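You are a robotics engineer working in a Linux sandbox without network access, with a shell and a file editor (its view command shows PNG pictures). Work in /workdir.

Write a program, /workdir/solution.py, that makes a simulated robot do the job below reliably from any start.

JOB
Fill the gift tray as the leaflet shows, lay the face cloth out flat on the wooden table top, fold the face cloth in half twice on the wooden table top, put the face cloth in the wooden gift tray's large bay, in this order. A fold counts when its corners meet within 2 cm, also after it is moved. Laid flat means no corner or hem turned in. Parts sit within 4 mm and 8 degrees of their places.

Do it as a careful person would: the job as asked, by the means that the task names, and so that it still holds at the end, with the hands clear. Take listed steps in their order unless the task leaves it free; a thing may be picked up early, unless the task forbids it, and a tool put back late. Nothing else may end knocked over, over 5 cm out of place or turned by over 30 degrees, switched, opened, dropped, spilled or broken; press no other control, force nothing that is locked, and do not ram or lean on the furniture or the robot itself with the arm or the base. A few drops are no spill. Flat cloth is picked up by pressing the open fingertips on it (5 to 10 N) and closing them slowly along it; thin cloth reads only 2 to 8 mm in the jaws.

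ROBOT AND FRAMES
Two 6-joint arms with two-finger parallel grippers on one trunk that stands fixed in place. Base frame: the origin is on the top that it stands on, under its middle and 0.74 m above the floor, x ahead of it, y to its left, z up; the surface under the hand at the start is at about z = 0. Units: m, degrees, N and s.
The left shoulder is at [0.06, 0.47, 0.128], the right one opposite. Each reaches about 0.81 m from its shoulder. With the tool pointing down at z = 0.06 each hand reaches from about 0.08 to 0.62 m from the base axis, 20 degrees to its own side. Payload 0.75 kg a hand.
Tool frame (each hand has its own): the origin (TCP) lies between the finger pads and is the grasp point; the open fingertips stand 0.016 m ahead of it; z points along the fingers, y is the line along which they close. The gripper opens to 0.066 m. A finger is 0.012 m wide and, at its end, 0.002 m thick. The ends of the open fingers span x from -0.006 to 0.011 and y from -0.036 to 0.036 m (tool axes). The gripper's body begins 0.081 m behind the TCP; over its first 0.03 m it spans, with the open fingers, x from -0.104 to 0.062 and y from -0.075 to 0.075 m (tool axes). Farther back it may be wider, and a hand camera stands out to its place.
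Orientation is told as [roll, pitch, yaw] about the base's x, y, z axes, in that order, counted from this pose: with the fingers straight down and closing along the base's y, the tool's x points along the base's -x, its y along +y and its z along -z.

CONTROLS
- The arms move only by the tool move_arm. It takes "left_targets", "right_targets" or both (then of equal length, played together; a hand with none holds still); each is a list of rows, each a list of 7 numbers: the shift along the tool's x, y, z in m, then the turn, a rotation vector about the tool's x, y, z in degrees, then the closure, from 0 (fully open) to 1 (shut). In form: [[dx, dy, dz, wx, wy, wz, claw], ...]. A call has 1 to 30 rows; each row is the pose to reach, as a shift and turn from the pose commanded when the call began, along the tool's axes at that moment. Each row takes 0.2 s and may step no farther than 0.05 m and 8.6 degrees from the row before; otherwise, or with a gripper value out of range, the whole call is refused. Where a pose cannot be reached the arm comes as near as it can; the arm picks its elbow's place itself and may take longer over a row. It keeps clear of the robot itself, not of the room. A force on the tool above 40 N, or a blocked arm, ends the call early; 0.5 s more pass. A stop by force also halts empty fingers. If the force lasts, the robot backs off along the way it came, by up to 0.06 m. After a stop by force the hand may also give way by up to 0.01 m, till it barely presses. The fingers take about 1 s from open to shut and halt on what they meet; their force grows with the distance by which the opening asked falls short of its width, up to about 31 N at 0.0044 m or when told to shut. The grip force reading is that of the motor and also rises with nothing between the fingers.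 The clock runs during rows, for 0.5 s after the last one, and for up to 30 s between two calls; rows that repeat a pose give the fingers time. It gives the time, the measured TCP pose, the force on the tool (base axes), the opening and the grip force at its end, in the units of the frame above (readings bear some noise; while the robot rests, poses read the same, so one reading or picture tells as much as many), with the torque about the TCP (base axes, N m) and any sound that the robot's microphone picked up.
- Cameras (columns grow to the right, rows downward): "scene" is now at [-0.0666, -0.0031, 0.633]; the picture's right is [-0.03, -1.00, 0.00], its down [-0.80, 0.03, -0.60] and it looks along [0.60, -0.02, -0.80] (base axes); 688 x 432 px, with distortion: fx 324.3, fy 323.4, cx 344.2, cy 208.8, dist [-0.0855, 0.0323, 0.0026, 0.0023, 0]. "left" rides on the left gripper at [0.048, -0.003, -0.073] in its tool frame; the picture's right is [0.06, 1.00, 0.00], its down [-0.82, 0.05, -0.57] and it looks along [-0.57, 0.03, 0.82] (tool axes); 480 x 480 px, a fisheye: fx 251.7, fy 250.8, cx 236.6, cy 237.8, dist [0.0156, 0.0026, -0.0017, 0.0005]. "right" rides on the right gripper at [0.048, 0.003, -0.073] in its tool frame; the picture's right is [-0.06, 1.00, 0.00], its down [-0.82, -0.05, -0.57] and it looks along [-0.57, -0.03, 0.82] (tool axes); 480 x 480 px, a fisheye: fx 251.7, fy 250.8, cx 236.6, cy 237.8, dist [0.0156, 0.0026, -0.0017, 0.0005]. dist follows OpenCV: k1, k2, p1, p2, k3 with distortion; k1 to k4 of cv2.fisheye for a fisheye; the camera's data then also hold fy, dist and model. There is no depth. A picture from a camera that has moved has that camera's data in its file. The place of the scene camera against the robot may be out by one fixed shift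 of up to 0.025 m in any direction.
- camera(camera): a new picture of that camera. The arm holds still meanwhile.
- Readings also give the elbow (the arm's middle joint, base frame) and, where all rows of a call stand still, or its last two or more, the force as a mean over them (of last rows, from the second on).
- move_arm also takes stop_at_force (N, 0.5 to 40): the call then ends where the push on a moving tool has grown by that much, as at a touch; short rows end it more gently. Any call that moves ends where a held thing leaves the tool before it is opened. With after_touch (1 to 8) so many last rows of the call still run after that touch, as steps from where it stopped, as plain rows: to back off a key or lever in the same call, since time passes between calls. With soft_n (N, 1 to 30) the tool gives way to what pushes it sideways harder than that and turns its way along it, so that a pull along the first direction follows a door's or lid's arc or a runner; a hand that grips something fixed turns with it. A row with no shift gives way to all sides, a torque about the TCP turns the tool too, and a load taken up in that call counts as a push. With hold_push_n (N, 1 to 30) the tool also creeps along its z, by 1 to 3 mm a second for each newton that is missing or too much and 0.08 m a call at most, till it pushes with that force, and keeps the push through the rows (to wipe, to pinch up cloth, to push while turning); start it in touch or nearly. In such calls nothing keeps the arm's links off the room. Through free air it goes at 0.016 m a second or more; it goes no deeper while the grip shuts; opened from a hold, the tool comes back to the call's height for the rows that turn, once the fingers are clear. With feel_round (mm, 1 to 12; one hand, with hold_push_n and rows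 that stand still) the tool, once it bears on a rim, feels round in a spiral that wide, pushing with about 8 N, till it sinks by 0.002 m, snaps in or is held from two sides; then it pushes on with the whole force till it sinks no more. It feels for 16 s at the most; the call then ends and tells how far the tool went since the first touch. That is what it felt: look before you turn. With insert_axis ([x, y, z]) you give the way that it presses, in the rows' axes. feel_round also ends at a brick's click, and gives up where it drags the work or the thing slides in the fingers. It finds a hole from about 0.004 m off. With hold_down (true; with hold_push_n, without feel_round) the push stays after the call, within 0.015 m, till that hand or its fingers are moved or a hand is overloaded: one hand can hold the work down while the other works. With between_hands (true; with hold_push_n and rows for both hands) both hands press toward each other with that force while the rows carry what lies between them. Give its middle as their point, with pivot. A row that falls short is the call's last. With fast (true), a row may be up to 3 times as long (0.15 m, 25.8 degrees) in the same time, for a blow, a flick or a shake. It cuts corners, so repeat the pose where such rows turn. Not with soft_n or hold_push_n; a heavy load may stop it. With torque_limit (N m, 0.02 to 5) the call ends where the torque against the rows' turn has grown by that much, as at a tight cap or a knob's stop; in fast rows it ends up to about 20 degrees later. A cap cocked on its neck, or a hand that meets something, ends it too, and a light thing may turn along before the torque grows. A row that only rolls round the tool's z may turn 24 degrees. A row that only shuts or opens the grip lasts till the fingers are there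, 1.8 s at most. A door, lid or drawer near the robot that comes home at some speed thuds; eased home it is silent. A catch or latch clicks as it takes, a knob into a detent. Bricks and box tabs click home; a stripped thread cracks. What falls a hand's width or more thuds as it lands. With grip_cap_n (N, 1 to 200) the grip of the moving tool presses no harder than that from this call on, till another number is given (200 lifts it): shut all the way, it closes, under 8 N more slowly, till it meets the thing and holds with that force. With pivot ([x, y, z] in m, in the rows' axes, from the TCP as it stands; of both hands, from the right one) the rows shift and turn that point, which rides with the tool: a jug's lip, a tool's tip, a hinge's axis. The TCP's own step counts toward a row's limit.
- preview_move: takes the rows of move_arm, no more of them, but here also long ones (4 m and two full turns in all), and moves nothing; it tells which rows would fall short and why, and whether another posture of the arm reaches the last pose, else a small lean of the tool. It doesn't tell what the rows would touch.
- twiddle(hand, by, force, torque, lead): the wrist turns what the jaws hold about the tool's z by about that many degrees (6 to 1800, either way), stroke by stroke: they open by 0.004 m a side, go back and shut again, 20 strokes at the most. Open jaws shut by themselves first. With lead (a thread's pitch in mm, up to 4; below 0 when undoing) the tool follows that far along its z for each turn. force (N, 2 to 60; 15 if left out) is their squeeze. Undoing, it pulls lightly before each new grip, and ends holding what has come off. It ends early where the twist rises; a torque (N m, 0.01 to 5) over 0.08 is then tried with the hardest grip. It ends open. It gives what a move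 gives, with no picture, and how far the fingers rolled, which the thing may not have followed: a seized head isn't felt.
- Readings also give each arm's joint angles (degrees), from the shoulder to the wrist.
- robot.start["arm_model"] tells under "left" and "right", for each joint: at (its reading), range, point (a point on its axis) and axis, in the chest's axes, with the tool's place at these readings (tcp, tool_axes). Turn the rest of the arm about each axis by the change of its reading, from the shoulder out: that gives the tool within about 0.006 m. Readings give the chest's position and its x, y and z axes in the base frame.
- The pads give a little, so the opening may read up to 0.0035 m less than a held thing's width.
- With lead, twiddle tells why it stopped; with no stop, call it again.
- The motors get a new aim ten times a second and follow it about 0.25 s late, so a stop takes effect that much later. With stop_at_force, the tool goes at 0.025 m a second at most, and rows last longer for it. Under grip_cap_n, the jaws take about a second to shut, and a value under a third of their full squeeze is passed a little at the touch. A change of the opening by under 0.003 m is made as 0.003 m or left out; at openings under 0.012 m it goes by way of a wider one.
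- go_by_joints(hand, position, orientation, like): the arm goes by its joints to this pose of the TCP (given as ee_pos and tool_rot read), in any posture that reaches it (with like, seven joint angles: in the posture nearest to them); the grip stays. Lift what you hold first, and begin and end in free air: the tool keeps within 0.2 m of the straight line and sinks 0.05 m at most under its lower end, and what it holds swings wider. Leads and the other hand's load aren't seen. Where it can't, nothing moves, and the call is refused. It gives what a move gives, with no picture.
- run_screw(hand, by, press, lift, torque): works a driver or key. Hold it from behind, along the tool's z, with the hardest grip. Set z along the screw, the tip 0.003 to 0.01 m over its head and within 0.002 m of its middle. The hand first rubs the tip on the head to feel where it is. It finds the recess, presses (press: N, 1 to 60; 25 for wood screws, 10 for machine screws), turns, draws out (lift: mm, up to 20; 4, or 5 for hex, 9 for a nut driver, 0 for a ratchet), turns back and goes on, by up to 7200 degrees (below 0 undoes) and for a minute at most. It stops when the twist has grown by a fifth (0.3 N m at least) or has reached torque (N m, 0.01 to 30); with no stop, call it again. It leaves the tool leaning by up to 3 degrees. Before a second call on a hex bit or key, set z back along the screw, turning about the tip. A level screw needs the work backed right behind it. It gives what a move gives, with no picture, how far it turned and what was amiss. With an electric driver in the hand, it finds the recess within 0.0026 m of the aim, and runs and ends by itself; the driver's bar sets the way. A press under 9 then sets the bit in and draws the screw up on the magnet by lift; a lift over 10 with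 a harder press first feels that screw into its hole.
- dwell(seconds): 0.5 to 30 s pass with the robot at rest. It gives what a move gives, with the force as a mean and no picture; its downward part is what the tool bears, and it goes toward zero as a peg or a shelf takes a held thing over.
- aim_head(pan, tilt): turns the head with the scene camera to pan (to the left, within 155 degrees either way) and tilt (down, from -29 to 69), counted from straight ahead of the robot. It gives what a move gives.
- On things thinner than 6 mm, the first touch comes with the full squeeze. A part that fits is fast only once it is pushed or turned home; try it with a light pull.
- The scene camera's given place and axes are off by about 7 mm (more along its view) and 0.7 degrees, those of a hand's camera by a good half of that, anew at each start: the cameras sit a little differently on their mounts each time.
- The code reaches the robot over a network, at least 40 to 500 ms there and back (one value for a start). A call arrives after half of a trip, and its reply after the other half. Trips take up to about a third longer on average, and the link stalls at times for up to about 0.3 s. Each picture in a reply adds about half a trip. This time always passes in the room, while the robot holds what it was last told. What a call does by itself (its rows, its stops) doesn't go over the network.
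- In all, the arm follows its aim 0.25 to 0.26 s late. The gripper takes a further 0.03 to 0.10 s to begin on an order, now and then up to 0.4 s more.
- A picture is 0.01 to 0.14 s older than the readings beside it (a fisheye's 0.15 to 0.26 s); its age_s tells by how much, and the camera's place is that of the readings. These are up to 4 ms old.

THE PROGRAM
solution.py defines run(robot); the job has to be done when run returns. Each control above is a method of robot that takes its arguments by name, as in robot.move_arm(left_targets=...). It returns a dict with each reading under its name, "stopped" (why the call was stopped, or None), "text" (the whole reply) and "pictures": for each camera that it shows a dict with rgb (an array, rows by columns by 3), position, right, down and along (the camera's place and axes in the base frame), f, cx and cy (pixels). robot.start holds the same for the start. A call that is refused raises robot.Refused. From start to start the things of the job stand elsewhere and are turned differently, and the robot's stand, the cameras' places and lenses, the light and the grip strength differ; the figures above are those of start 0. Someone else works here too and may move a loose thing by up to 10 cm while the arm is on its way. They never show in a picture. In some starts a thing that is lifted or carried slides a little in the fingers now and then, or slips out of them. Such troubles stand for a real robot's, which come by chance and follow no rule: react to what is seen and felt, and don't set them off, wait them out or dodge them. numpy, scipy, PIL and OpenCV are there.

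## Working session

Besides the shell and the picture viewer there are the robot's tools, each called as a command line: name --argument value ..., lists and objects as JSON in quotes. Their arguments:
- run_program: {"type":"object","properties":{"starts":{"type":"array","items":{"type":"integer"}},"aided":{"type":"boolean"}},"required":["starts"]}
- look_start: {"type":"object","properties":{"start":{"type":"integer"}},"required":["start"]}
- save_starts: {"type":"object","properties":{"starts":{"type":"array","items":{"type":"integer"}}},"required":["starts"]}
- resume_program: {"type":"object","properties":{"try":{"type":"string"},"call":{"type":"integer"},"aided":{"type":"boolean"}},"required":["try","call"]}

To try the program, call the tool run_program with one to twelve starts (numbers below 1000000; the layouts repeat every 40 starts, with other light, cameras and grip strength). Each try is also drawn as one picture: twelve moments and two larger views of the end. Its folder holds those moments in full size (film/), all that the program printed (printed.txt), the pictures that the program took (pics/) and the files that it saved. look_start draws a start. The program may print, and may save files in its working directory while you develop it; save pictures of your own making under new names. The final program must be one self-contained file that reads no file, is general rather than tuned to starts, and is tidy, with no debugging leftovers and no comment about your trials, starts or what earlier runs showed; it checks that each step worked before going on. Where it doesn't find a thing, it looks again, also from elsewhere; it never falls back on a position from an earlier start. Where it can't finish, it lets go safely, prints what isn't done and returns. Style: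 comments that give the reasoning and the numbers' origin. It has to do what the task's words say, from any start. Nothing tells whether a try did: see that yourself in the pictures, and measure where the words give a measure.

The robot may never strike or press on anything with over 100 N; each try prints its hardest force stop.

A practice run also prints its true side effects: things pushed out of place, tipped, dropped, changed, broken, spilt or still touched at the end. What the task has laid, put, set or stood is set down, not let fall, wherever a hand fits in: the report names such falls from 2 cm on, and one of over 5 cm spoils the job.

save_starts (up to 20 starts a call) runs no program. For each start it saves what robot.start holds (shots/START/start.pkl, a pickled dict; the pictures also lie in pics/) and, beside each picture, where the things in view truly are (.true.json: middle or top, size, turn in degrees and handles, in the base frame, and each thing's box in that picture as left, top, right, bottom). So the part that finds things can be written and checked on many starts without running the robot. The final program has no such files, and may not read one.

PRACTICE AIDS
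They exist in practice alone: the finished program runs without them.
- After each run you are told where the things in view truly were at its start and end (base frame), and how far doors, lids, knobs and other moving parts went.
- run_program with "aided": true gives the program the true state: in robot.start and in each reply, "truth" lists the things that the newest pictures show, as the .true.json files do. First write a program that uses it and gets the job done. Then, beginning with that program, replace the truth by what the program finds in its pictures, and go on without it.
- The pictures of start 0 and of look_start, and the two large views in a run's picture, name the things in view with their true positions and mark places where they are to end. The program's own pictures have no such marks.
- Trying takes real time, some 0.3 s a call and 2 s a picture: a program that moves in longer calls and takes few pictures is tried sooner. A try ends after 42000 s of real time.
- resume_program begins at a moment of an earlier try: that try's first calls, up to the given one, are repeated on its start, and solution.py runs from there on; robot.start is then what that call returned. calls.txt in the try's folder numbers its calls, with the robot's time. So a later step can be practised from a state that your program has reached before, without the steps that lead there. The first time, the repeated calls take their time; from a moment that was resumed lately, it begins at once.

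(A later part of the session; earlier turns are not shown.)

```bash
cd /workdir && cat src/a_geom.py src/b_fit.py
```

```text
import cv2
import numpy as np
from scipy.optimize import least_squares
from scipy.spatial.transform import Rotation

# ----------------------------------------------------------------------------
# Geometry.  Poses are 4 x 4 matrices in the base frame; angles are degrees.
# ----------------------------------------------------------------------------
FINGERS_DOWN = np.diag([-1.0, 1.0, -1.0])     # tool axes at roll = pitch = yaw = 0
UP = np.array([0.0, 0.0, 1.0])


def vec(*values):
    return np.array(values, float)


def unit(v):
    v = np.asarray(v, float)
    return v / np.maximum(np.linalg.norm(v, axis=-1, keepdims=True), 1e-12)


def at(xy, z):
    return vec(xy[0], xy[1], z)


def heading(v):
    return float(np.degrees(np.arctan2(v[1], v[0])))


def toward(angle):
    return vec(np.cos(np.radians(angle)), np.sin(np.radians(angle)))


def wrap(angle, period=360.0):
    return (angle + period / 2) % period - period / 2


def turn(rotvec):
    return Rotation.from_rotvec(rotvec, degrees=True).as_matrix()


def rotvec_of(R):
    return Rotation.from_matrix(R).as_rotvec(degrees=True)


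def pose(p, R=None):
    T = np.eye(4)
    T[:3, 3] = p
    if R is not None:
        T[:3, :3] = R
    return T


def flat_pose(xy, z, yaw):
    return pose(at(xy, z), turn(UP * yaw))


def yaw_of(T):
    return heading(T[:2, 0])


def tilt_of(T):
    return float(np.degrees(np.arccos(np.clip(T[2, 2], -1, 1))))


def apply(T, points):
    return points @ T[:3, :3].T + T[:3, 3]


def nudged(T, d):
    """T shifted by d[:3] and turned about its own origin by d[3:], both in base axes."""
    return pose(T[:3, 3] + d[:3], turn(d[3:6]) @ T[:3, :3])


def offset(T, T0):
    """The d for which nudged(T0, d) is T."""
    return np.r_[T[:3, 3] - T0[:3, 3], rotvec_of(T[:3, :3] @ T0[:3, :3].T)]


def tool_axes(rpy):
    return Rotation.from_euler('xyz', rpy, degrees=True).as_matrix() @ FINGERS_DOWN


def down(yaw, lean=0.0, lean_heading=0.0):
    """Tool axes with the fingers down, their tips swung by `lean` toward a heading."""
    return turn(lean * at(toward(lean_heading - 90), 0)) @ tool_axes([0, 0, yaw])


# ----------------------------------------------------------------------------
# Pictures
# ----------------------------------------------------------------------------
def tints(rgb):
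    """Redness and blueness (logs of the ratios to green, blind to shade) and the light."""
    rgb = rgb + 4
    return np.log(rgb[..., 0] / rgb[..., 1]), np.log(rgb[..., 2] / rgb[..., 1]), rgb.max(-1)


class View:
    """One picture with its lens and the pose of its camera."""

    def __init__(self, picture):
        self.rgb = np.asarray(picture['rgb'], np.float32)
        axes = np.column_stack([picture['right'], picture['down'], picture['along']])
        self.told = pose(picture['position'], Rotation.from_matrix(axes).as_matrix())
        self.T = self.told.copy()
        self.focal = vec(picture['f'], picture.get('fy', picture['f']))
        self.centre = vec(picture['cx'], picture['cy'])
        self.K = np.array([[self.focal[0], 0, self.centre[0]],
                           [0, self.focal[1], self.centre[1]], [0, 0, 1]])
        self.fisheye = 'fish' in str(picture.get('model'))
        self.dist = vec(*picture.get('dist', [0] * 5))

    def project(self, points, T=None):
        """Pixels of base-frame points (far outside the picture if behind the lens)."""
        T = self.T if T is None else T
        c = (points - T[:3, 3]) @ T[:3, :3]
        xy, z = c[..., :2], c[..., 2:]
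        if self.fisheye:
            r = np.maximum(np.linalg.norm(xy, axis=-1, keepdims=True), 1e-9)
            a = np.minimum(np.arctan2(r, z), 1.5)
            m = xy / r * a * np.polyval([*self.dist[3::-1], 1], a * a)
        else:
            k1, k2, p1, p2, k3 = self.dist
            xy = np.clip(xy / np.maximum(z, 1e-6), -1.6, 1.6)
            x, y = xy[..., :1], xy[..., 1:]
            r2 = x * x + y * y
            m = xy * np.polyval([k3, k2, k1, 1], r2) + np.concatenate(
                [2 * p1 * x * y + p2 * (r2 + 2 * x * x), p1 * (r2 + 2 * y * y) + 2 * p2 * x * y], -1)
        return m * self.focal + self.centre

    def rays(self, pixels):
        """Unit directions of pixels in the base frame."""
        pixels = np.asarray(pixels, float).reshape(-1, 1, 2)
        undistort = cv2.fisheye.undistortPoints if self.fisheye else cv2.undistortPoints
        m = undistort(pixels, self.K, self.dist)[:, 0] if len(pixels) else pixels[:, 0]
        return unit(np.column_stack([m, np.ones(len(m))])) @ self.T[:3, :3].T

    def on_level(self, pixels, z):
        """Where the pixels' rays meet the level plane at height z."""
        d, c = self.rays(pixels), self.T[:3, 3]
        return c + d * ((z - c[2]) / np.minimum(d[:, 2:], -1e-3))

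    def shows(self, pixels, margin=4):
        h, w = self.rgb.shape[:2]
        u, v = pixels[..., 0], pixels[..., 1]
        inside = (u > margin) & (v > margin) & (u < w - 1 - margin) & (v < h - 1 - margin)
        if self.fisheye:        # the lens's image circle ends 1.07 rad off its axis
            inside &= np.linalg.norm((pixels - self.centre) / self.focal, axis=-1) < 1.05
        return inside

    def sample(self, pixels, image=None):
        image = self.rgb if image is None else image
        pixels = pixels.astype(np.float32)
        return cv2.remap(image, pixels[..., 0], pixels[..., 1], cv2.INTER_LINEAR,
                         borderMode=cv2.BORDER_REPLICATE)

    def mask(self, test):
        return test(*tints(cv2.GaussianBlur(self.rgb, (0, 0), 0.8))).astype(np.uint8)
from a_geom import *
# ----------------------------------------------------------------------------
# Fitting solid models to a picture.  A model's edges are projected, the colour
# step that each should show is predicted by casting a ray on either side of
# it, and the pose is moved till the predicted steps lie on the seen ones.
# ----------------------------------------------------------------------------
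WOOD = vec(185, 146, 100)       # the table top; every picture is balanced to this colour
HAZE = 10                       # added before taking a hue, so that the noise of near-black has none
SIDE_SHADE = 0.62               # upright faces get about this share of the light on level ones


class Solid:
    """A convex block between two level outlines (counter-clockwise), maybe with holes."""

    def __init__(self, foot, z0, z1, colour, top=None, holes=()):
        top = foot if top is None else top
        self.low = np.column_stack([foot, np.full(len(foot), z0)])
        self.high = np.column_stack([top, np.full(len(top), z1)])
        sides = unit(np.cross(np.roll(self.low, -1, 0) - self.low, self.high - self.low))
        self.normals = np.vstack([sides, UP, -UP])
        self.levels = np.r_[np.sum(sides * self.low, 1), z1, -z0]
        self.colour, self.holes = vec(*colour), holes

    def span(self, origin, dirs):
        """Where rays enter and leave the block, and the faces there."""
        slope = dirs @ self.normals.T
        t = (self.levels - self.normals @ origin) / np.where(np.abs(slope) < 1e-9, 1e-9, slope)
        t_in, t_out = np.where(slope < 0, t, -9), np.where(slope >= 0, t, 9)
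        return t_in.max(1), t_out.min(1), t_in.argmax(1), t_out.argmin(1)

    def hit(self, origin, dirs):
        """Range to the block along each ray (inf for a miss) and the upward part of the face hit."""
        t_in, t_out, face, _ = self.span(origin, dirs)
        up = self.normals[face, 2]
        for hole in self.holes:
            h_in, h_out, _, h_face = hole.span(origin, dirs)
            through = (h_in < t_in + 1e-6) & (h_out > t_in)
            t_in, up = np.where(through, h_out, t_in), np.where(through, -hole.normals[h_face, 2], up)
        return np.where((t_in < t_out - 1e-6) & (t_in > 0), t_in, np.inf), up

    def edges(self):
        pairs = [(ring, np.roll(ring, -1, 0)) for ring in (self.low, self.high)] + [(self.low, self.high)]
        own = np.concatenate([np.stack(pair, 1) for pair in pairs])
        return np.concatenate([own] + [hole.edges() for hole in self.holes])


def rectangle(x0, x1, y0, y1):
    return vec([x0, y0], [x1, y0], [x1, y1], [x0, y1])


def centred(size_x, size_y, x=0.0, y=0.0):
    return rectangle(x - size_x / 2, x + size_x / 2, y - size_y / 2, y + size_y / 2)


def circle(radius, x=0.0, y=0.0):
    return np.array([radius * toward(a) + (x, y) for a in range(0, 360, 10)])


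class Model:
    """Solids in one frame, with points spread along their edges.

    It is recognised by the patch of colour that passes the test `own`; that patch lies
    within `radius` of the point `pivot`.
    """

    def __init__(self, solids, spacing=0.003, own=None, pivot=(0, 0, 0), radius=0.1):
        self.solids, self.own, self.pivot, self.radius = solids, own, vec(*pivot), radius
        points, tangents = [], []
        for a, b in np.concatenate([s.edges() for s in solids]):
            n = max(1, round(np.linalg.norm(b - a) / spacing))
            points.append(a + (np.arange(n)[:, None] + 0.5) / n * (b - a))
            tangents.append(np.tile(unit(b - a), (n, 1)))
        self.points, self.tangents = np.concatenate(points), np.concatenate(tangents)


def balance(view):
    """Scales the picture's channels so that the table has its standard colour."""
    h, w = view.rgb.shape[:2]
    pixels = np.mgrid[8:w:8, 8:h:8].reshape(2, -1).T
    pixels = pixels[view.shows(pixels)]
    spots = view.on_level(pixels, 0.0)
    colours = view.rgb[pixels[:, 1], pixels[:, 0]] + 1
    red, blue = np.log(colours[:, 0] / colours[:, 1]), np.log(colours[:, 2] / colours[:, 1])
    wood = (spots[:, 0] < 0.8) & (red > 0.1) & (red < 0.4) & (blue < -0.22) & (colours[:, 1] > 60)
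    if wood.sum() > 40:
        view.rgb = view.rgb * (WOOD / np.median(colours[wood], 0)).astype(np.float32)
    return view


def render(view, scene, pixels):
    """Expected colour (zero where unknown) and range at the pixels for a scene of (model, pose) pairs."""
    dirs = view.rays(pixels)
    ranges, colours = np.full(len(dirs), np.inf), np.zeros((len(dirs), 3))
    for model, T in scene:
        origin, local = (view.T[:3, 3] - T[:3, 3]) @ T[:3, :3], dirs @ T[:3, :3]
        for solid in model.solids:
            t, up = solid.hit(origin, local)
            nearer = t < ranges - 1e-5
            ranges[nearer] = t[nearer]
            colours[nearer] = solid.colour * np.where(up[nearer, None] > 0.9, 1.0, SIDE_SHADE)
    return colours, ranges


def looks(rgb):
    """Hue and a little of the brightness: shadows change the latter, so it counts less."""
    return np.concatenate([unit(rgb + HAZE), 0.12 * np.log(rgb.sum(-1, keepdims=True) + 3 * HAZE)], -1)


def visible_edges(view, scene):
    """The edge points of the scene's first model that should show as a clean step.

    Gives them with their pixels, normals in the picture, and the looks of both sides;
    the first side is always a known surface, the second is nan if it is not.
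    """
    model, T = scene[0]
    points = apply(T, model.points)
    pixels = view.project(points)
    along = view.project(points + 0.001 * model.tangents @ T[:3, :3].T) - pixels
    distance = np.linalg.norm(points - view.T[:3, 3], axis=1)
    # Edges that point nearly at the camera have no clear direction in the picture.
    keep = view.shows(pixels, 6) & (np.linalg.norm(along, axis=1) * distance > 0.0003 * view.focal[0])
    points, pixels, distance = model.points[keep], pixels[keep], distance[keep]
    normal = unit(along[keep])[:, ::-1] * (1, -1)
    colours, ranges = render(view, scene, np.concatenate([pixels + k * normal for k in (-0.1, 0.1, -1.5, 1.5)]))
    sides, ranges = looks(colours).reshape(4, -1, 4), ranges.reshape(4, -1)
    step, beyond = sides[1] - sides[0], np.abs(sides[:2] - sides[2:]).max(0)
    # No second step may lie within the blur's width; beside a step in hue, one in shade does no harm.
    in_hue = np.linalg.norm(step[:, :3], axis=1) > 0.05
    alone = (beyond[:, :3].max(1) < 0.025) & (in_hue | (beyond[:, 3] < 0.01))
    keep = (np.abs(ranges[:2].min(0) - distance) < 0.0015) & (np.linalg.norm(step, axis=1) > 0.03) & alone
    sides = np.where(colours.reshape(4, -1, 3)[:2].any(-1, keepdims=True), sides[:2], np.nan)
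    flip = np.isnan(sides[0, :, :1])
    normal, sides = np.where(flip, -normal, normal), np.where(flip, sides[::-1], sides)
    return points[keep], pixels[keep], normal[keep], sides[0, keep], sides[1, keep]


def find_edges(view, scene, reach):
    """Looks up to `reach` pixels across each visible edge point for the step that it should make.

    Gives the model's points, their normals, the pixels found (nan for none) and weights.
    """
    points, pixels, normal, first, second = visible_edges(view, scene)
    if not len(points):
        return points, normal, pixels, np.zeros(0)
    ks = np.arange(-reach - 2.5, reach + 2.6, 0.5)
    line = pixels[:, None] + ks[:, None] * normal[:, None]
    along = normal[:, None, ::-1] * (1, -1)
    profile = np.mean([view.sample(line + k * along) for k in (-1.5, 0, 1.5)], 0)
    # Steps are peaks of the colour's change, its grey part turned down.
    change = profile[:, 6:-2] - profile[:, 2:-6]
    change = np.linalg.norm(change - 0.6 * change.mean(-1, keepdims=True), axis=-1)
    peak = (change[:, 1:-1] >= change[:, :-2]) & (change[:, 1:-1] > change[:, 2:])
    ks, seen = ks[5:-5], looks(profile)
    before, after, first, second = seen[:, 1:-9], seen[:, 9:-1], first[:, None], second[:, None]
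    # Of several steps the best is the one that goes the expected way between the expected colours.
    # Against an unknown background any step away from the thing's own colour will do.
    off_before = np.linalg.norm(before - first, axis=-1)
    known = np.sum((after - before) * (second - first), -1) / np.sum((second - first) ** 2, -1)
    unknown = (np.linalg.norm(after - first, axis=-1) - off_before) / 0.1
    off_after = np.linalg.norm(after - second, axis=-1)
    score = np.clip(np.where(np.isnan(known), unknown, known), 0, 1) * peak * np.exp(
        -((off_before + np.where(np.isnan(known), off_before, off_after)) / 0.3) ** 2 - 0.5 * (ks / (reach + 1)) ** 2)
    best, rows = score.argmax(1), np.arange(len(score))
    a, b, c = (change[rows, best + k] for k in range(3))
    found = pixels + (ks[best] + 0.25 * (a - c) / np.minimum(a - 2 * b + c, -1e-6))[:, None] * normal
    found[score[rows, best] < 0.15] = np.nan
    return points, normal, found, np.minimum(b / 25, 1) * np.sqrt(score[rows, best])


def fit(views, arrange, spread, reaches, start=0.0):
    """Finds the parameters x for which arrange(x), a (camera pose, scene) for each view, matches the pictures.

    The edges of each scene's first entry are used, sought within each of `reaches` in turn.
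    x is drawn toward zero with the standard deviations `spread`.  Gives x, and for each
    view the share and number of the visible edge points that are met within a pixel.
    """
    spread = np.asarray(spread, float)
    z = start / spread
    for reach in reaches:
        edges = []
        for view, (camera, scene) in zip(views, arrange(z * spread)):
            view.T = camera
            edges.append(find_edges(view, scene, reach))
        # Neighbouring points err alike, so no picture counts for more than 150 of them.
        weight = np.concatenate([w * np.sqrt(150 / max(len(w), 150)) for _, _, _, w in edges])

        def gaps(z):
            return [np.sum((view.project(apply(scene[0][1], points), camera) - found) * normal, 1)
                    for view, (camera, scene), (points, normal, found, _) in zip(views, arrange(z * spread), edges)]

        def residuals(z):       # Cauchy's loss: a wrong edge far off pulls little
            g, scale = np.nan_to_num(np.concatenate(gaps(z))), reach / 4
            return np.r_[weight * np.sign(g) * scale * np.sqrt(np.log1p((g / scale) ** 2)), 0.5 * z]

        z = least_squares(residuals, z, method='lm', max_nfev=10 * (len(z) + 1)).x
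    for view, (camera, _) in zip(views, arrange(z * spread)):
        view.T = camera
    met = [np.abs(np.nan_to_num(g, nan=9)) < 1 for g in gaps(z)]
    return z * spread, [(m.sum() / max(len(m), 1), int(m.sum())) for m in met]


def fit_pose(view, model, T, rest, shift, tilt, spin, reaches=(8, 5, 3, 2)):
    """The model's pose near T, with the share and number of its edge points that are met.

    shift (m), tilt and spin (degrees) say how far off T may be; `rest` is the rest of the scene.
    """
    camera, pivot, back = view.T, pose(model.pivot), pose(-model.pivot)

    def placed(x):
        return nudged(T @ pivot, x) @ back

    x, [met] = fit([view], lambda x: [(camera, [(model, placed(x))] + rest)],
                   [*np.broadcast_to(shift, 3), tilt, tilt, spin], reaches)
    return (placed(x), *met)


def match(view, model, poses, rest, reach):
    """Coarse search: draws the model in each pose and slides the patch of its own colour
    `reach` pixels around.  The poses share one pivot.  Gives them slid home, the best first."""
    pivot = apply(poses[0], model.pivot)
    middle = view.project(pivot)
    half = model.radius * view.focal[0] / np.linalg.norm(pivot - view.T[:3, 3])
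    cell = max(1.0, half / 24)

    def grid(cells):
        return middle + cell * np.stack(np.meshgrid(*[np.arange(-cells, cells + 1)] * 2), -1)

    n, m = int(half / cell), int(reach / cell) + 1

    def drawn(scene, cells):
        colours, _ = render(view, scene, grid(cells).reshape(-1, 2))
        return model.own(*tints(colours)).reshape(2 * cells + 1, -1).astype(np.float32)

    seen = view.sample(grid(n + m), cv2.GaussianBlur(view.mask(model.own).astype(np.float32), (0, 0), 0.4 * cell))
    seen *= 1 - cv2.dilate(drawn(rest, n + m), np.ones((3, 3)))     # known things of a like colour
    results = []
    for T in poses:
        patch = cv2.GaussianBlur(drawn([(model, T)], n), (0, 0), 0.6)
        _, score, _, place = cv2.minMaxLoc(cv2.matchTemplate(seen, patch - 0.3 * cv2.dilate(
            patch, np.ones((7, 7))), cv2.TM_CCORR))
        moved = view.on_level(middle + cell * (vec(*place) - m), pivot[2])[0]
        results.append((-score / np.sqrt(patch.sum() + 1), pose(moved - pivot) @ T))
    return [T for _, T in sorted(results, key=lambda r: r[0])]


def blobs(view, mask, z, smallest, largest):
    """The outlines (n x 2, on the level z) of the mask's patches within an area range, largest first."""
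    mask = cv2.morphologyEx(cv2.morphologyEx(mask, cv2.MORPH_CLOSE, np.ones((3, 3))), cv2.MORPH_OPEN, np.ones((3, 3)))
    found = []
    for contour in cv2.findContours(mask, cv2.RETR_EXTERNAL, cv2.CHAIN_APPROX_NONE)[0]:
        if len(contour) > 12:
            outline = view.on_level(contour[:, 0], z)[:, :2].astype(np.float32)
            if smallest < cv2.contourArea(outline) < largest:
                found.append(outline)
    return sorted(found, key=cv2.contourArea, reverse=True)
```

```bash
cd /workdir && cat src/c_things.py src/d_arm.py
```

```text
from b_fit import *
# ----------------------------------------------------------------------------
# The things of the job.  Sizes and colours (under balanced light) are those of
# the articles themselves, measured in close pictures.
# ----------------------------------------------------------------------------
PALE_WOOD, FELT_PINK = (205, 168, 112), (160, 88, 104)
BROWN, SOAP_PINK, PAPER = (128, 80, 50), (215, 135, 158), (210, 202, 195)
GREEN, SILVER, BLACK = (82, 122, 66), (175, 170, 165), (36, 33, 30)
MIRROR = (0, 0, 0)              # the tin's side shows its surroundings: no colour can be expected


def is_pink(red, blue, light):
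    return (red > 0.33) & (blue > -0.08) & (blue < red - 0.1) & (light > 60)


def is_brown(red, blue, light):
    return (red > 0.37) & (blue < -0.25) & (light > 40) & (light < 175)


def is_green(red, blue, light):
    return (red < -0.1) & (blue < -0.12) & (light > 50)


def is_purple(red, blue, light):
    return (blue > 0.18) & (red > 0.03) & (blue > red + 0.04) & (light > 35)


# Tray frame: origin on the table under its middle, x along it toward the insert,
# y from the round pocket toward the oblong one.
FLOOR, INSERT_TOP, WALL_TOP = 0.006, 0.016, 0.036
OBLONG_POCKET, ROUND_POCKET, LARGE_BAY = (0.100, 0.0363), (0.100, -0.056), (-0.047, 0.0)
BAY_SIZE = 0.194, 0.198
TRAY = Model([
    Solid(centred(0.300, 0.210), 0, WALL_TOP, PALE_WOOD,
          holes=[Solid(centred(0.288, 0.198), FLOOR, WALL_TOP, PALE_WOOD)]),
    Solid(rectangle(0.050, 0.056, -0.099, 0.099), FLOOR, 0.020, PALE_WOOD),
    Solid(rectangle(0.056, 0.144, -0.099, 0.099), FLOOR, INSERT_TOP, FELT_PINK,
          holes=[Solid(centred(0.058, 0.088, *OBLONG_POCKET), FLOOR, INSERT_TOP, FELT_PINK),
                 Solid(circle(0.024, *ROUND_POCKET), FLOOR, INSERT_TOP, FELT_PINK)]),
], spacing=0.004, own=is_pink, pivot=(0.100, 0, INSERT_TOP), radius=0.125)

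# Part frames: origin under the middle, z out of the printed (or open) top, x across the width.
SLATS = 0.025                   # height of the dish's slats, on which the soap lies
DISH = Model([Solid(centred(0.0555, 0.085), 0.0047, 0.032, BROWN,
                    holes=[Solid(centred(0.046, 0.074), SLATS, 0.032, BROWN)])],
             own=is_brown, pivot=(0, 0, 0.028), radius=0.062)
SOAP = Model([Solid(centred(0.0426, 0.0705), 0, 0.0256, SOAP_PINK),
              Solid(centred(0.043, 0.0287), 0, 0.0258, PAPER)], own=is_pink, pivot=(0, 0, 0.022), radius=0.054)
TIN = Model([Solid(circle(0.0225), 0, 0.0336, MIRROR), Solid(circle(0.0235), 0.0336, 0.0338, SILVER),
             Solid(circle(0.0201), 0.0338, 0.034, GREEN)], own=is_green, pivot=(0, 0, 0.034), radius=0.036)


def finger_model(width, z0, z1):
    """Both fingers between two depths in the tool frame.  They are wedges that meet at the tips."""
    def section(z, side):
        back = (0.016 - z) / 0.041
        ys = side * (width / 2 + vec(0.004 * back, 0.0017 + 0.0173 * back))
        return rectangle(-0.0019 - 0.0146 * back, 0.008 + 0.0083 * back, ys.min(), ys.max())

    return Model([Solid(section(z0, side), z0, z1, BLACK, top=section(z1, side)) for side in (1, -1)], 0.002)


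def search(view, model, areas, yaws, rest, z=0.0, tilt=0.3, rise=0.001):
    """Tries the model on each patch of its colour.  Gives the best pose and its share of edges met."""
    best = (None, 0.0, 0)
    for outline in blobs(view, view.mask(model.own), z + model.pivot[2], *areas)[:6]:
        middle = vec(*cv2.minAreaRect(outline)[0])
        poses = [flat_pose(middle, z + model.pivot[2], yaw) @ pose(-model.pivot) for yaw in yaws]
        size = model.radius * view.focal[0] / np.linalg.norm(at(middle, z) - view.T[:3, 3])
        for T in match(view, model, poses, rest, 0.6 * size)[:2]:
            result = fit_pose(view, model, T, rest, (0.01, 0.01, rise), tilt, 8,
                              [r for r in (16, 10, 6) if r < size / 4] + [4, 3, 2])
            if result[1] * min(result[2], 40) > best[1] * min(best[2], 40):
                best = result
    return best[:2]
from c_things import *
# ----------------------------------------------------------------------------
# The arms.  All planning is done in true poses; an Arm turns them into commands,
# allowing for its joints' zero errors, their sag and their friction.
# ----------------------------------------------------------------------------
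UPPER_ARM, FOREARM, HAND = vec(0.06, 0, 0.30), 0.30, 0.20       # links, from robot.start["arm_model"]
JOINT_LOW, JOINT_HIGH = vec(-170, -100, 12, -170, -100, -170), vec(170, 68, 172, 170, 122, 170)
WRIST_TO_TOOL = vec([0, 0, 1], [0, 1, 0], [-1, 0, 0])
FRICTION = vec(0.15, 0.5, 0.35, 0.25, 0.25, 0.2)    # degrees that each joint trails its aim, rather less than more
FULL_OPENING = 0.066
FINGERTIP = vec(0.003, 0, 0.016)                    # middle of the fingers' ends, tool frame


class Trouble(Exception):
    """A step can't go on as planned."""


def claw_for(opening):
    return float(np.clip(1 - opening / FULL_OPENING, 0, 1))


def lost_hold(stopped):
    return bool(stopped) and 'left the' in stopped


def tips_at(xy, z, R):
    """The tool's pose that puts the middle of the fingertips there."""
    return pose(at(xy, z), R) @ pose(-FINGERTIP)


def tips_of(T):
    return apply(T, FINGERTIP)


def forward(shoulder, q):
    R = turn([0, 0, q[0]]) @ turn([0, q[1], 0])
    p = shoulder + R @ UPPER_ARM
    R = R @ turn([0, q[2] - 90, 0])
    p = p + FOREARM * R[:, 0]
    R = R @ Rotation.from_euler('XYX', q[3:], degrees=True).as_matrix()
    return pose(p + HAND * R[:, 0], R @ WRIST_TO_TOOL)


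def inverse(shoulder, T):
    """Joint angles (elbow up) for a tool pose; beyond reach the arm comes out stretched."""
    w = T[:3, 3] - HAND * T[:3, 2] - shoulder
    upper, d = np.linalg.norm(UPPER_ARM), np.linalg.norm(w)
    rise = np.degrees(np.arcsin(w[2] / d))
    a, b = (np.degrees(np.arccos(np.clip((u * u + d * d - v * v) / (2 * u * d), -1, 1)))
            for u, v in ((upper, FOREARM), (FOREARM, upper)))
    q0, q1 = heading(w), heading(UPPER_ARM[::2]) - rise - a
    q2 = 90 - q1 + b - rise
    M = (turn([0, 0, q0]) @ turn([0, q1 + q2 - 90, 0])).T @ T[:3, :3] @ WRIST_TO_TOOL.T
    wrist = np.arctan2(M[1, 0], -M[2, 0]), np.arccos(np.clip(M[0, 0], -1, 1)), np.arctan2(M[0, 1], M[0, 2])
    return np.r_[q0, q1, q2, np.degrees(wrist)]


class Arm:
    def __init__(self, side, start):
        self.side = side
        self.shoulder = vec(0.06, 0.47 if side == 'left' else -0.47, 0.128)
        self.zero_errors, self.shift = np.zeros(6), np.zeros(3)     # found by calibrate()
        self.sag = np.zeros(6)                                      # learnt from every free move
        self.update(start)
        self.command, self.claw = self.read, claw_for(self.width)
        self.aim = self.pose
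        self.told_mount = np.linalg.inv(self.read) @ View(start['pictures'][side]).told
        self.mount = self.told_mount

    def update(self, reply):
        self.read = pose(reply[self.side + '_ee_pos'], tool_axes(reply[self.side + '_tool_rot']))
        self.width, self.angles = reply[self.side + '_grip_width'], reply[self.side + '_joint angles']

    def true(self, read):
        return pose(self.shift) @ forward(self.shoulder, inverse(self.shoulder, read) + self.zero_errors)

    @property
    def pose(self):
        return self.true(self.read)

    def joints(self, T):
        """What the joints read when the tool is truly at T."""
        return inverse(self.shoulder, pose(-self.shift) @ T) - self.zero_errors

    def reaches(self, T):
        """An elbow opened to the limit above leaves room for sag; the stretched arm reads 11.3."""
        q = self.joints(T)
        return bool(np.all((q > JOINT_LOW) & (q < JOINT_HIGH)) and q[2] > 24)

    def way(self, T0, T):
        """The shift and turn from T0 to T; the long way round if the wrist's stop bars the short one."""
        d = offset(T, T0)
        if abs((self.joints(T) - self.joints(T0))[5] - d[3:] @ T0[:3, 2]) > 180:
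            d[3:] -= 360 * unit(d[3:])
        return d

    def commands(self, poses):
        """Commands that lead each joint by its friction, in the direction that it has to go."""
        q = inverse(self.shoulder, self.read)
        lead = np.clip(inverse(self.shoulder, self.command) - q - self.sag, -FRICTION, FRICTION)
        out = []
        for T in poses:
            if not self.reaches(T) and self.reaches(self.aim):      # it may start out at full stretch
                raise Trouble('the %s hand cannot reach %s' % (self.side, T[:3, 3].round(2)))
            q, before = self.joints(T), q
            lead = np.clip(lead + 4 * (q - before), -FRICTION, FRICTION)
            out.append(forward(self.shoulder, q + self.sag + lead))
        return out

    def learn_sag(self):
        """What a joint at rest in free air trails by beyond its friction is sag."""
        trail = inverse(self.shoulder, self.command) - inverse(self.shoulder, self.read)
        self.sag = np.clip(np.clip(self.sag, trail - FRICTION, trail + FRICTION), -3, 3)

    def fingers(self, tool=None):
        """The fingers as part of a scene: first their tips, then the rest."""
        tool = self.pose if tool is None else tool
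        return [(finger_model(self.width, *span), tool) for span in ((-0.025, 0.016), (-0.06, -0.025))]


class Body:
    """The robot: both arms, their moves and the cameras."""

    def __init__(self, robot):
        self.robot = robot
        self.left, self.right = self.arms = Arm('left', robot.start), Arm('right', robot.start)
        self.scene_pose = None
        self.at_rest = True

    def hear(self, reply):
        for arm in self.arms:
            arm.update(reply)
            if lost_hold(reply.get('stopped')):     # this ends both arms' commands where the tools are
                arm.command, arm.aim = arm.read, arm.pose
        return reply

    def move(self, goals, step=0.04, rows=1, touching=False, **options):
        """Runs the arms through their waypoints together.  Gives why the move was stopped, or None.

        goals: {arm: [(pose or None, opening or None), ...]}, None keeping what is.
        """
        paths = {arm: [(arm.aim, arm.claw)] for arm in goals}
        for waypoints in zip(*goals.values()):
            legs = []
            for (arm, path), (T, opening) in zip(paths.items(), waypoints):
                T0, claw0 = path[-1]
                legs.append((path, T0, claw0, np.zeros(6) if T is None else arm.way(T0, T),
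                             0 if opening is None else claw_for(opening) - claw0))
            # Rows may be 0.05 m and 8.6 degrees; the margin is for the friction lead.
            n = int(np.ceil(max([rows] + [max(np.linalg.norm(d[:3]) / step, np.linalg.norm(d[3:]) / 6.5) - 1e-6
                                          for _, _, _, d, _ in legs])))
            for path, T0, claw0, d, closing in legs:
                path += [(nudged(T0, d * k / n), claw0 + closing * k / n) for k in range(1, n + 1)]
        plans = {arm: list(zip(arm.commands([T for T, _ in path[1:]]), path[1:])) for arm, path in paths.items()}
        for first in range(0, len(next(iter(plans.values()))), 30):
            stopped = self.play({arm: plan[first:first + 30] for arm, plan in plans.items()}, options)
            if stopped:
                return stopped
        if not touching:
            for arm in goals:
                arm.learn_sag()
        return None

    def play(self, plans, options):
        """One call of move_arm.  Rows count from the commanded pose, so that is kept track of."""
        targets = {}
        for arm, plan in plans.items():
            steps = [(np.linalg.inv(arm.command) @ command, claw) for command, (_, claw) in plan]
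            targets[arm.side + '_targets'] = [
                np.r_[D[:3, 3], rotvec_of(D[:3, :3]), np.clip(claw, 0, 1)].tolist() for D, claw in steps]
        stopped = self.hear(self.robot.move_arm(**targets, **options))['stopped']
        self.at_rest = False
        for arm, plan in plans.items():
            arm.claw = plan[-1][1][1]
            if not stopped:
                arm.command, (arm.aim, _) = plan[-1]
            elif not lost_hold(stopped):
                # Other stops leave the command on its way, level with where the tool has got to.
                way = [arm.command] + [command for command, _ in plan]
                way = [nudged(a, offset(b, a) * u) for a, b in zip(way, way[1:]) for u in np.linspace(0, 1, 5)]
                arm.command = min(way, key=lambda T: np.linalg.norm(T[:3, 3] - arm.read[:3, 3]))
                arm.aim = arm.pose
            log('   %s %s aim %s err %s w %.4f %s' % (arm.side[0], len(plan), mm(arm.aim[:3, 3]), mmdeg(offset(arm.pose, plan[-1][1][0])), arm.width, (stopped or '')[:150]))  #dbg
        return stopped

    def go(self, arm, *poses, opening=None, **options):
        return self.move({arm: [(T, opening) for T in poses]}, **options)

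    def settle(self, arms, within=0.001, tries=8):
        """Repeats the aims till friction has let the tools get there."""
        for _ in range(tries):
            gaps = {arm: offset(arm.pose, arm.aim) for arm in arms}
            off = [arm for arm, d in gaps.items() if np.linalg.norm(d[:3]) > within or np.linalg.norm(d[3:]) > 0.8]
            if any(np.linalg.norm(gaps[arm][:3]) > 0.02 for arm in off):
                raise Trouble('an arm is held up')      # pushing on would only press harder
            if not off or self.move({arm: [(None, None)] for arm in off}):
                return

    def grip(self, arms, opening, rows=1, **options):
        """Moves the fingers alone, so that a tool in touch keeps its push."""
        targets = {}
        for arm in arms:
            claws = np.linspace(arm.claw, arm.claw if opening is None else claw_for(opening), rows + 1)[1:]
            arm.claw = claws[-1]
            targets[arm.side + '_targets'] = [[0] * 6 + [float(claw)] for claw in claws]
        stopped = self.hear(self.robot.move_arm(**targets, **options))['stopped']
        self.at_rest = False
        return stopped

    def rejoin(self, arm, T):
        """A short free move by joints.  Unlike rows it names its end outright, so it settles the
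        commanded pose, which stops and pressing leave uncertain by a centimetre.  False if refused."""
        [command] = arm.commands([T])
        angles = Rotation.from_matrix(command[:3, :3] @ FINGERS_DOWN).as_euler('xyz', degrees=True)
        try:
            stopped = self.hear(self.robot.go_by_joints(hand=arm.side, position=command[:3, 3].tolist(),
                                                        orientation=angles.tolist(), like=arm.angles))['stopped']
        except self.robot.Refused:      # as when the hands are close together
            return False
        self.at_rest = False
        arm.command, arm.aim = (arm.read, arm.pose) if stopped else (command, T)
        log('   %s rejoin aim %s err %s w %.4f %s' % (arm.side[0], mm(T[:3, 3]), mmdeg(offset(arm.pose, T)), arm.width, (stopped or '')[:150]))  #dbg
        return True

    def lift(self, arms, height):
        """Takes the hands up out of a touch, which has shifted their commands by an unknown height."""
        arms = [arm for arm in arms if not self.rejoin(arm, pose(UP * height) @ arm.pose)]
        if arms and not self.move({arm: [(pose(UP * (height + 0.01)) @ arm.pose, None)] for arm in arms}, touching=True):
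            for arm in arms:
                shift = pose(UP * (arm.pose - arm.aim)[2, 3])
                arm.command, arm.aim = shift @ arm.command, shift @ arm.aim

    def set_free(self):
        """After any trouble: sets down whatever the hands still hold, right below, and takes them clear."""
        shut = [arm for arm in self.arms if arm.claw > 0.99]
        holding = [arm for arm in shut if arm.width > 0.002]
        for _ in range(3 if holding else 0):    # the joints' friction can pass for a touch, but not thrice
            if not self.move({arm: [(pose(UP * min(0, 0.016 - tips_of(arm.pose)[2])) @ arm.pose, None)]
                              for arm in holding}, 0.005, touching=True, stop_at_force=6):
                break
        if shut:
            self.grip(shut, min(max(arm.width for arm in shut) + 0.03, FULL_OPENING))
        self.lift([arm for arm in self.arms if tips_of(arm.pose)[2] < 0.07], 0.06)

    def look(self, arm=None):
        """A balanced picture, from a hand or else the head, with its camera's true pose."""
        if not self.at_rest and arm:        # a hand's picture is up to 0.26 s old
            self.hear(self.robot.dwell(seconds=0.5))
            self.at_rest = True
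        name = arm.side if arm else 'scene'
        view = View(self.robot.camera(camera=name)['pictures'][name])
        if arm:
            view.read = view.told @ np.linalg.inv(arm.told_mount)
            view.tool = arm.true(view.read)
            view.T = view.tool @ arm.mount
        elif self.scene_pose is not None:
            view.T = self.scene_pose
        return balance(view)
```

```bash
cd /workdir && cat src/e_cal.py && cat src/f_parts.py | head -330
```

```text
from d_arm import *
# ----------------------------------------------------------------------------
# Calibration.  Fingers and cameras lie millimetres and degrees from where they
# are read, but the pockets leave little more than 1 mm a side.  The tray, whose
# shape is known, serves as the target for all three cameras.
# ----------------------------------------------------------------------------
HEAD = dict(pan=8, tilt=55)     # shows the tray and the whole free table at once
REST = {'left': pose((0.31, 0.60, 0.24), down(0)), 'right': pose((0.33, -0.52, 0.26), down(0))}


def park(body, *arms):
    """Takes the hands up and aside, out of the head camera's way."""
    goals = {}
    for arm in [arm for arm in arms if arm.aim is not REST[arm.side]]:
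        up = arm.aim.copy()
        up[2, 3] = max(up[2, 3], 0.14)
        goals[arm] = [(up if arm.reaches(up) else None, None), (REST[arm.side], None)]
    if goals and body.move(goals):
        raise Trouble('an arm is held up')
    for arm in goals:
        body.rejoin(arm, REST[arm.side])


def find_tray(view, rest=()):
    """The tray's pose by the view's camera pose; that may be well off, so the tray may come out tilted."""
    T, share = search(view, TRAY, (0.004, 0.03), range(0, 360, 10), list(rest), tilt=4, rise=0.015)
    return T if share > 0.4 else None


def levelled(T):
    return flat_pose(T[:2, 3], 0, yaw_of(T))


def find_mount(arm, view):
    """Where the camera sits on its hand, from where it sees the fingertips."""
    fingers = arm.fingers(view.tool)

    def mount(x):
        return pose(x) @ arm.told_mount

    x, [(share, _)] = fit([view], lambda x: [(view.tool @ mount(x), fingers)], [0.005] * 3, (30, 20, 12, 6, 3, 2))
    log('mount', arm.side, mm(x), '%.2f' % share); keep(view, fingers, 'mount')  #dbg
    if share > 0.6:
        arm.mount = mount(x)
    view.T = view.tool @ arm.mount
    return share > 0.6


def solve_errors(body, tray, head, shots):
    """Fits the tray's pose, the head camera's and the arms' errors to the head's view and the hands' shots.

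    Gives the tray's pose, or None if the pictures don't agree, as when it was moved between them.
    """
    mounts = {arm: arm.mount for arm in body.arms}
    views = [head] + [view for _, view in shots]
    fingers = [arm.fingers(np.eye(4)) for arm, _ in shots]
    # Tray: shift, turn.  Head: shift, turn.  Each arm: joint zeros, a shift, the camera's turn
    # about the fingertips and its remaining shift.
    spread = np.r_[0.03, 0.03, 2, [0.015] * 3, [0.7] * 3,
                   np.tile([1, 0.5, 0.5, 2.5, 2, 2] + [0.003] * 3 + [0.4] * 3 + [0.0004] * 3, 2)]

    def arrange(x):
        placed = (TRAY, nudged(tray, np.r_[x[:2], 0, 0, 0, x[2]]))
        for arm, e in zip(body.arms, x[9:].reshape(2, -1)):
            arm.zero_errors, arm.shift = e[:6], e[6:9]
            arm.mount = nudged(pose(FINGERTIP), np.r_[e[12:], e[9:12]]) @ pose(-FINGERTIP) @ mounts[arm]
        tools = [arm.true(view.read) for arm, view in shots]
        return [(nudged(head.told, x[3:9]), [placed])] + [
            (tool @ arm.mount, [placed] + [(model, tool) for model, _ in own])
            for tool, (arm, _), own in zip(tools, shots, fingers)]

    # First bring the pink insert to where each picture shows it (to 3 pixels), then fit the edges.
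    seen = [view.project(apply(match(view, TRAY, [tray], [], 45)[0], TRAY.pivot)) for view in views]

    def coarse(z):
        gaps = [view.project(apply(scene[0][1], TRAY.pivot), camera) - pixel
                for view, (camera, scene), pixel in zip(views, arrange(z * spread), seen)]
        return np.r_[np.ravel(gaps) / 3, z]

    start = least_squares(coarse, np.zeros(len(spread)), loss='soft_l1', max_nfev=15).x * spread
    x, met = fit(views, arrange, spread, (10, 6, 4, 2, 2), start)
    for i, (view, (_, scene)) in enumerate(zip(views, arrange(x))): keep(view, scene, 'cal%d' % i)  #dbg
    agreed = min(share for share, _ in met) > 0.45
    body.scene_pose, [(_, tray)] = arrange(x * agreed)[0]
    for arm in body.arms:
        arm.aim = arm.pose
        log('cal', arm.side, arm.zero_errors.round(1), mm(arm.shift), mmdeg(offset(arm.mount, arm.told_mount)))  #dbg
    log('met', ' '.join('%.2f/%d' % m for m in met), 'tray', mm(tray[:2, 3]), '%.1f' % yaw_of(tray), 'head', mmdeg(x[3:9]))  #dbg
    return tray if agreed else None


def calibrate(body):
    """Finds the true poses of hands and cameras.  Gives the tray's pose."""
    left, right = body.arms
    park(body, left, right)
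    for pan in (HEAD['pan'], HEAD['pan'], 35, -25):
        body.robot.aim_head(pan=pan, tilt=HEAD['tilt'])
        body.scene_pose = None
        tray = find_tray(body.look())
        if tray is None:
            continue
        tray = levelled(tray)
        x, y = apply(tray, TRAY.pivot / 2)[:2]
        # Views from several sides tell the joints' errors apart; the last ones are from where the cloth is folded.
        stations = {left: [((x - 0.02, y, 0.20), down(0)), ((x, y + 0.06, 0.17), down(-70)),
                           ((x - 0.03, y - 0.03, 0.15), down(0, 15)), ((x, y - 0.12, 0.17), down(60)),
                           ((0.26, 0.10, 0.16), down(70))],
                    right: [((0.36, -0.08, 0.24), down(95, 15, 95)), ((0.27, 0.04, 0.19), down(85, 10, 85)),
                            ((0.18, -0.04, 0.25), down(70, 10, 70))]}
        shots, mounted = [], set()
        for arm in body.arms:
            for T in [pose(p, R) for p, R in stations[arm] if arm.reaches(pose(p, R))]:
                body.go(arm, T, opening=FULL_OPENING)
                shots.append((arm, body.look(arm)))
                if arm not in mounted and find_mount(*shots[-1]):
                    mounted.add(arm)
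            park(body, arm)
        body.robot.aim_head(**HEAD)
        tray = solve_errors(body, tray, body.look(), shots) if len(mounted) == 2 else None
        if tray is not None:
            return tray
    raise Trouble('the gift tray was not found')
from e_cal import *
# ----------------------------------------------------------------------------
# Filling the tray, in the leaflet's order: the dish into the oblong pocket, the
# soap onto the dish, the tin into the round pocket, all with their tops up.
# ----------------------------------------------------------------------------
LEAN = 15           # the hand leans back from the leaflet, which stands right behind the parts
GRIP_DEPTH = 0.012  # fingertips below a part's top: they stay clear of the rim that it goes into
GRIP_FORCE = 14     # some twenty times a part's weight, and gentle on the soap
CARRY_HEIGHT = 0.055    # of a part's foot: just over the tray's walls and the other parts


class Part:
    def __init__(self, name, model, width, height, areas, spot, seat, rim):
        self.name, self.model, self.width, self.height = name, model, width, height
        self.areas = areas                          # of its colour patch, m2
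        self.spot, self.seat, self.rim = spot, seat, rim    # its place in the tray; heights of floor and rim there
        self.round = model is TIN
        self.pose = None                            # where it was seen last


class Filler:
    def __init__(self, body, tray):
        self.body, self.arm, self.tray = body, body.left, tray
        self.dish, self.soap, self.tin = self.parts = [
            Part('soap dish', DISH, 0.0555, 0.032, (0.001, 0.014), OBLONG_POCKET, FLOOR, INSERT_TOP),
            Part('soap', SOAP, 0.043, 0.026, (0.0004, 0.008), OBLONG_POCKET, FLOOR + SLATS, FLOOR + 0.032),
            Part('tin', TIN, 0.046, 0.034, (0.0003, 0.003), ROUND_POCKET, FLOOR, INSERT_TOP)]

    # ---- seeing ----

    def others(self, part=None):
        return [(TRAY, self.tray)] + [(p.model, p.pose) for p in self.parts if p is not part and p.pose is not None]

    def move_tray(self, T):
        for part in [p for p in self.parts if self.in_place(p)]:
            part.pose = T @ np.linalg.inv(self.tray) @ part.pose
        self.tray = T

    def track_tray(self, view, extra):
        """Brings the tray's pose up to date, as this very camera sees it."""
        rest = self.others()[1:] + extra
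        T, share, count = fit_pose(view, TRAY, self.tray, rest, 0.003, 0.4, 1, (6, 4, 2, 2))
        log('   tray %.2f %d' % (share, count), mmdeg(offset(T, self.tray)))  #dbg
        if share < 0.4 or count < 40:
            self.seek_tray(view, extra) or self.seek_tray(self.body.look())
            return False
        self.move_tray(T)
        return True

    def seek_tray(self, view, extra=()):
        """Finds the tray where it was or, if someone has moved it, anywhere in the picture."""
        def on_table(T, rest):
            return fit_pose(view, TRAY, levelled(T), rest, (0.005, 0.005, 0.0005), 0.1, 1, (6, 4, 2, 2))

        T, share, _ = on_table(self.tray, self.others()[1:] + list(extra))
        log('   seek tray %.2f' % share, mmdeg(offset(T, self.tray)))  #dbg
        if share < 0.4:
            T = find_tray(view, extra)
            if T is None:
                return False
            T = on_table(T, list(extra))[0]
            log('NOTE tray moved', mmdeg(offset(T, self.tray)))  #dbg
        self.move_tray(T)
        return True

    def place_of(self, part, near):
        """The part's pose in its place, turned as little as may be from the pose `near`."""
        base = self.tray @ pose(at(part.spot, part.seat))
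        if part is self.soap and self.in_place(self.dish):
            seen = np.linalg.inv(self.tray) @ self.dish.pose
            base = self.tray @ flat_pose(seen[:2, 3], part.seat, yaw_of(seen))
        spin = yaw_of(np.linalg.inv(base) @ near)
        return base @ pose(np.zeros(3), turn(UP * (spin if part.round else 180 * round(spin / 180))))

    def in_place(self, part):
        """Seated, with a margin to the 4 mm and 8 degrees that are allowed."""
        if part.pose is None:
            return False
        d = offset(part.pose, self.place_of(part, part.pose))
        return np.linalg.norm(d[:2]) < 0.0032 and abs(d[2]) < 0.0025 and np.linalg.norm(d[3:]) < 5

    def find(self, view, part, extra=()):
        T, share = search(view, part.model, part.areas, [0] if part.round else range(0, 180, 15),
                          self.others(part) + list(extra), z=0.006, tilt=6, rise=0.008)
        log('find', part.name, '%.2f' % share, None if T is None else mm(T[:3, 3]))  #dbg
        return T if share > 0.45 and -0.015 < T[2, 3] < 0.055 else None

    def survey(self):
        """Looks for the tray and the parts that are not yet in it, with the head."""
        park(self.body, self.arm)
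        view = self.body.look()
        self.seek_tray(view)
        for part in [p for p in self.parts if not self.in_place(p)]:
            part.pose = None
            part.pose = self.find(view, part)

    def follow(self, view, part, guess, reach):
        """Fits the part near where it should be.  None if it isn't there."""
        rest = self.others(part) + self.arm.fingers(view.tool)
        spin = 0.01 if part.round else 4
        best = fit_pose(view, part.model, guess, rest, 0.004, 4, spin)
        if best[1] < 0.6:
            spins = [0] if part.round else [0, -12, 12]
            start = match(view, part.model, [guess @ pose(np.zeros(3), turn(UP * a)) for a in spins], rest, reach)[0]
            best = max(best, fit_pose(view, part.model, start, rest, 0.008, 8, 2 * spin, (14, 10, 6, 4, 2, 2)),
                       key=lambda result: result[1])
        log('   see', part.name, '%.2f %d' % best[1:], mmdeg(offset(best[0], guess)), 'tilt %.1f' % tilt_of(best[0])); keep(view, [(part.model, best[0])] + rest, part.name, (0, 1))  #dbg
        return best[0] if best[1] > 0.45 and best[2] > 20 else None

    # ---- picking ----

    def clearance(self, tool, opening, part):
        """Least gap between the fingers and the things around."""
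        points = apply(tool, finger_model(opening, -0.025, 0.016).points)
        return min((apply(np.linalg.inv(T), points) @ s.normals.T - s.levels).max(1).min()
                   for model, T in self.others(part) for s in model.solids[:1])

    def choose_grip(self, part, opening):
        """The tool's pose in the part's frame: across its width, where the fingers have room."""
        outward = heading(part.pose[:3, 3] - self.arm.shoulder)
        grips = []
        for spin in range(0, 360, 15) if part.round else (90, 270):
            for lean in (LEAN, 25, 5):
                grip = pose(UP * (part.height - GRIP_DEPTH), down(spin, lean, spin)) @ pose(-FINGERTIP)
                tool = part.pose @ grip
                if all(self.arm.reaches(pose(UP * z) @ tool) for z in (0, 0.08)):
                    awkward = (abs(wrap(heading(-tool[:2, 0]) - outward / 2)) + 4 * abs(lean - LEAN)
                               + 0.2 * np.linalg.norm(offset(tool, self.arm.aim)[3:]))
                    grips.append((min(self.clearance(tool, opening, part), 0.006) - 0.00004 * awkward, grip))
        if not grips:
            raise Trouble('the %s is out of reach' % part.name)
        return max(grips, key=lambda g: g[0])[1]

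    def travel(self, T, height, **options):
        """Up to `height` (of the TCP), across, and down to T."""
        here = self.arm.aim
        return self.body.go(self.arm, pose(UP * max(0, height - here[2, 3])) @ here,
                            pose(UP * max(0, height - T[2, 3])) @ T, T, **options)

    def pick(self, part):
        """Takes the part.  Gives its pose in the tool frame, or None if it wasn't there to be taken."""
        body, arm = self.body, self.arm
        opening = min(part.width + 0.012, FULL_OPENING)
        # Look from 6 cm above, then with the fingertips just over its top, till it lies between them.
        rise = 0.065
        for _ in range(6):
            if rise > 0.05:
                grip = self.choose_grip(part, opening)
                self.travel(pose(UP * rise) @ part.pose @ grip, 0.10, opening=opening)
            else:
                body.go(arm, pose(rise * part.pose[:3, 2]) @ part.pose @ grip)
                body.settle([arm])
            view = body.look(arm)
            before, part.pose = part.pose, self.follow(view, part, part.pose, 30)
            if part.pose is None:
                part.pose, rise = self.find(view, part, arm.fingers(view.tool)), 0.065
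                if part.pose is None:
                    return None
                continue
            d = offset(part.pose @ grip, before @ grip)
            if rise < 0.05 and np.linalg.norm(d[:3]) < 0.003 and np.linalg.norm(d[3:]) < 5:
                break
            if np.linalg.norm(d[:3]) < 0.02:
                grip, rise = self.choose_grip(part, opening) if rise > 0.05 else grip, GRIP_DEPTH + 0.012
        else:
            return None
        stopped = body.go(arm, part.pose @ grip, step=0.005, stop_at_force=8)
        if not stopped or np.linalg.norm(offset(arm.pose, part.pose @ grip)[:3]) < 0.004:
            body.grip([arm], 0, grip_cap_n=GRIP_FORCE)
            if self.holds(part):
                held, part.pose = np.linalg.inv(arm.pose) @ part.pose, None
                held[1, 3] -= apply(held, UP * (part.height - GRIP_DEPTH))[1]   # the jaws have centred it
                return held
        self.let_go(part)
        return None

    def holds(self, part):
        return abs(self.arm.width - part.width + 0.001) < 0.004     # the pads give, so it reads a little less

    def let_go(self, part):
        self.body.grip([self.arm], max(part.width + 0.011, self.arm.width))
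        self.body.go(self.arm, pose(UP * 0.05) @ self.arm.pose, step=0.012)

    # ---- placing ----

    def see_held(self, part, held):
        """The held part and the tray in one picture, so that the camera's own errors drop out."""
        if not self.holds(part):
            return None
        view = self.body.look(self.arm)
        T = self.follow(view, part, view.tool @ held, 40)
        if T is not None:
            held = np.linalg.inv(view.tool) @ T
        self.tray_seen = self.track_tray(view, [(part.model, view.tool @ held)] + self.arm.fingers(view.tool))
        return held

    def lower(self, seat):
        """Down to the touch.  The joints' friction scatters the hand by more than the clearance,
        so a part that the rim holds up is stirred about under a light push till it slips in."""
        body, arm = self.body, self.arm
        body.go(arm, seat, step=0.0025, stop_at_force=5, touching=True)
        for angle in (0, 90):
            if arm.pose[2, 3] > seat[2, 3] + 0.0045:
                aside = 0.0035 * at(toward(yaw_of(self.tray) + 90 + angle), 0)
                body.go(arm, *[pose(k * aside + 0.001 * UP) @ seat for k in (1, -1, 0)], step=0.002, touching=True)

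    def put(self, part, held):
        """Sets the held part into its place and lets go."""
        body, arm = self.body, self.arm
        # It is turned so that the hand ends up facing ahead, as near as the part's symmetry allows.
        ahead = pose(np.zeros(3), down(0, LEAN)) @ held
        bias = np.zeros(3)

        def tool_at(z):
            return pose(bias + UP * (z - part.seat)) @ self.place_of(part, ahead) @ np.linalg.inv(held)

        z = over = CARRY_HEIGHT + 0.01 * (part is not self.dish)
        hover = part.rim + 0.003
        self.travel(tool_at(over), tool_at(over)[2, 3], step=0.025)
        for _ in range(16):
            held = self.see_held(part, held)
            if held is None:
                return
            d = offset(arm.pose @ held, self.place_of(part, arm.pose @ held))
            log('put', part.name, mmdeg(d), mm(bias))  #dbg
            if z < hover:
                highest = apply(arm.pose @ held, part.model.solids[0].low)[:, 2].max() - self.tray[2, 3]
                if np.linalg.norm(d[:2]) < 0.005 and highest < part.rim - 0.002:
                    break
                # Caught on the rim, it tips toward the side where there is room.
                tipped = at((arm.pose @ held)[:2, 2] - self.tray[:2, 2], 0)
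                bias = np.clip(bias + np.clip(tipped / 0.04, -1, 1) * 0.001, -0.003, 0.003)
            if z == hover and self.tray_seen and np.linalg.norm((d[:3] - bias)[:2]) < 0.0015 and np.linalg.norm(d[3:]) < 2:
                z = part.seat - 0.002       # aimed a little low, to make sure of the touch
                self.lower(tool_at(z))
            else:
                z = hover if self.tray_seen else over
                body.go(arm, tool_at(z), step=0.012)
                body.settle([arm], 0.001, 5)
        else:
            body.go(arm, pose(-UP * 0.06) @ arm.aim, step=0.004, stop_at_force=5, touching=True)
        part.pose = arm.pose @ held
        self.let_go(part)
        view = body.look(arm)
        self.track_tray(view, arm.fingers(view.tool))
        part.pose = self.follow(view, part, part.pose, 30)

    def inspect(self):
        """A look from the hand into the tray, which brings its parts' poses up to date.  Gives that view."""
        x, y = self.tray[:2, 3]
        self.travel(pose((x - 0.02, y, 0.19), down(0)), 0.19)
        view = self.body.look(self.arm)
        if not any(self.track_tray(view, self.arm.fingers(view.tool)) for _ in range(2)):
            raise Trouble('the gift tray was not found')
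        for part in [p for p in self.parts if p.pose is not None]:
            part.pose = self.follow(view, part, part.pose, 10)
            log('INSPECT', part.name, None if part.pose is None else mmdeg(offset(part.pose, self.place_of(part, part.pose))))  #dbg
        return view

    def fill(self):
        for part in self.parts:
            for _ in range(6):
                if self.in_place(part):
                    break
                try:
                    if part.pose is None:
                        self.survey()
                    held = None if part.pose is None or self.in_place(part) else self.pick(part)
                    if held is not None:
                        self.put(part, held)
                        log('RESULT', part.name, None if part.pose is None else mmdeg(offset(part.pose, self.place_of(part, part.pose))))  #dbg
                except Trouble as trouble:
                    print('Trying again, since', trouble)
                    log('TROUBLE', trouble)  #dbg
                    self.body.set_free()
                    part.pose = None
            if not self.in_place(part):
                raise Trouble('the %s is not in its place' % part.name)
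```

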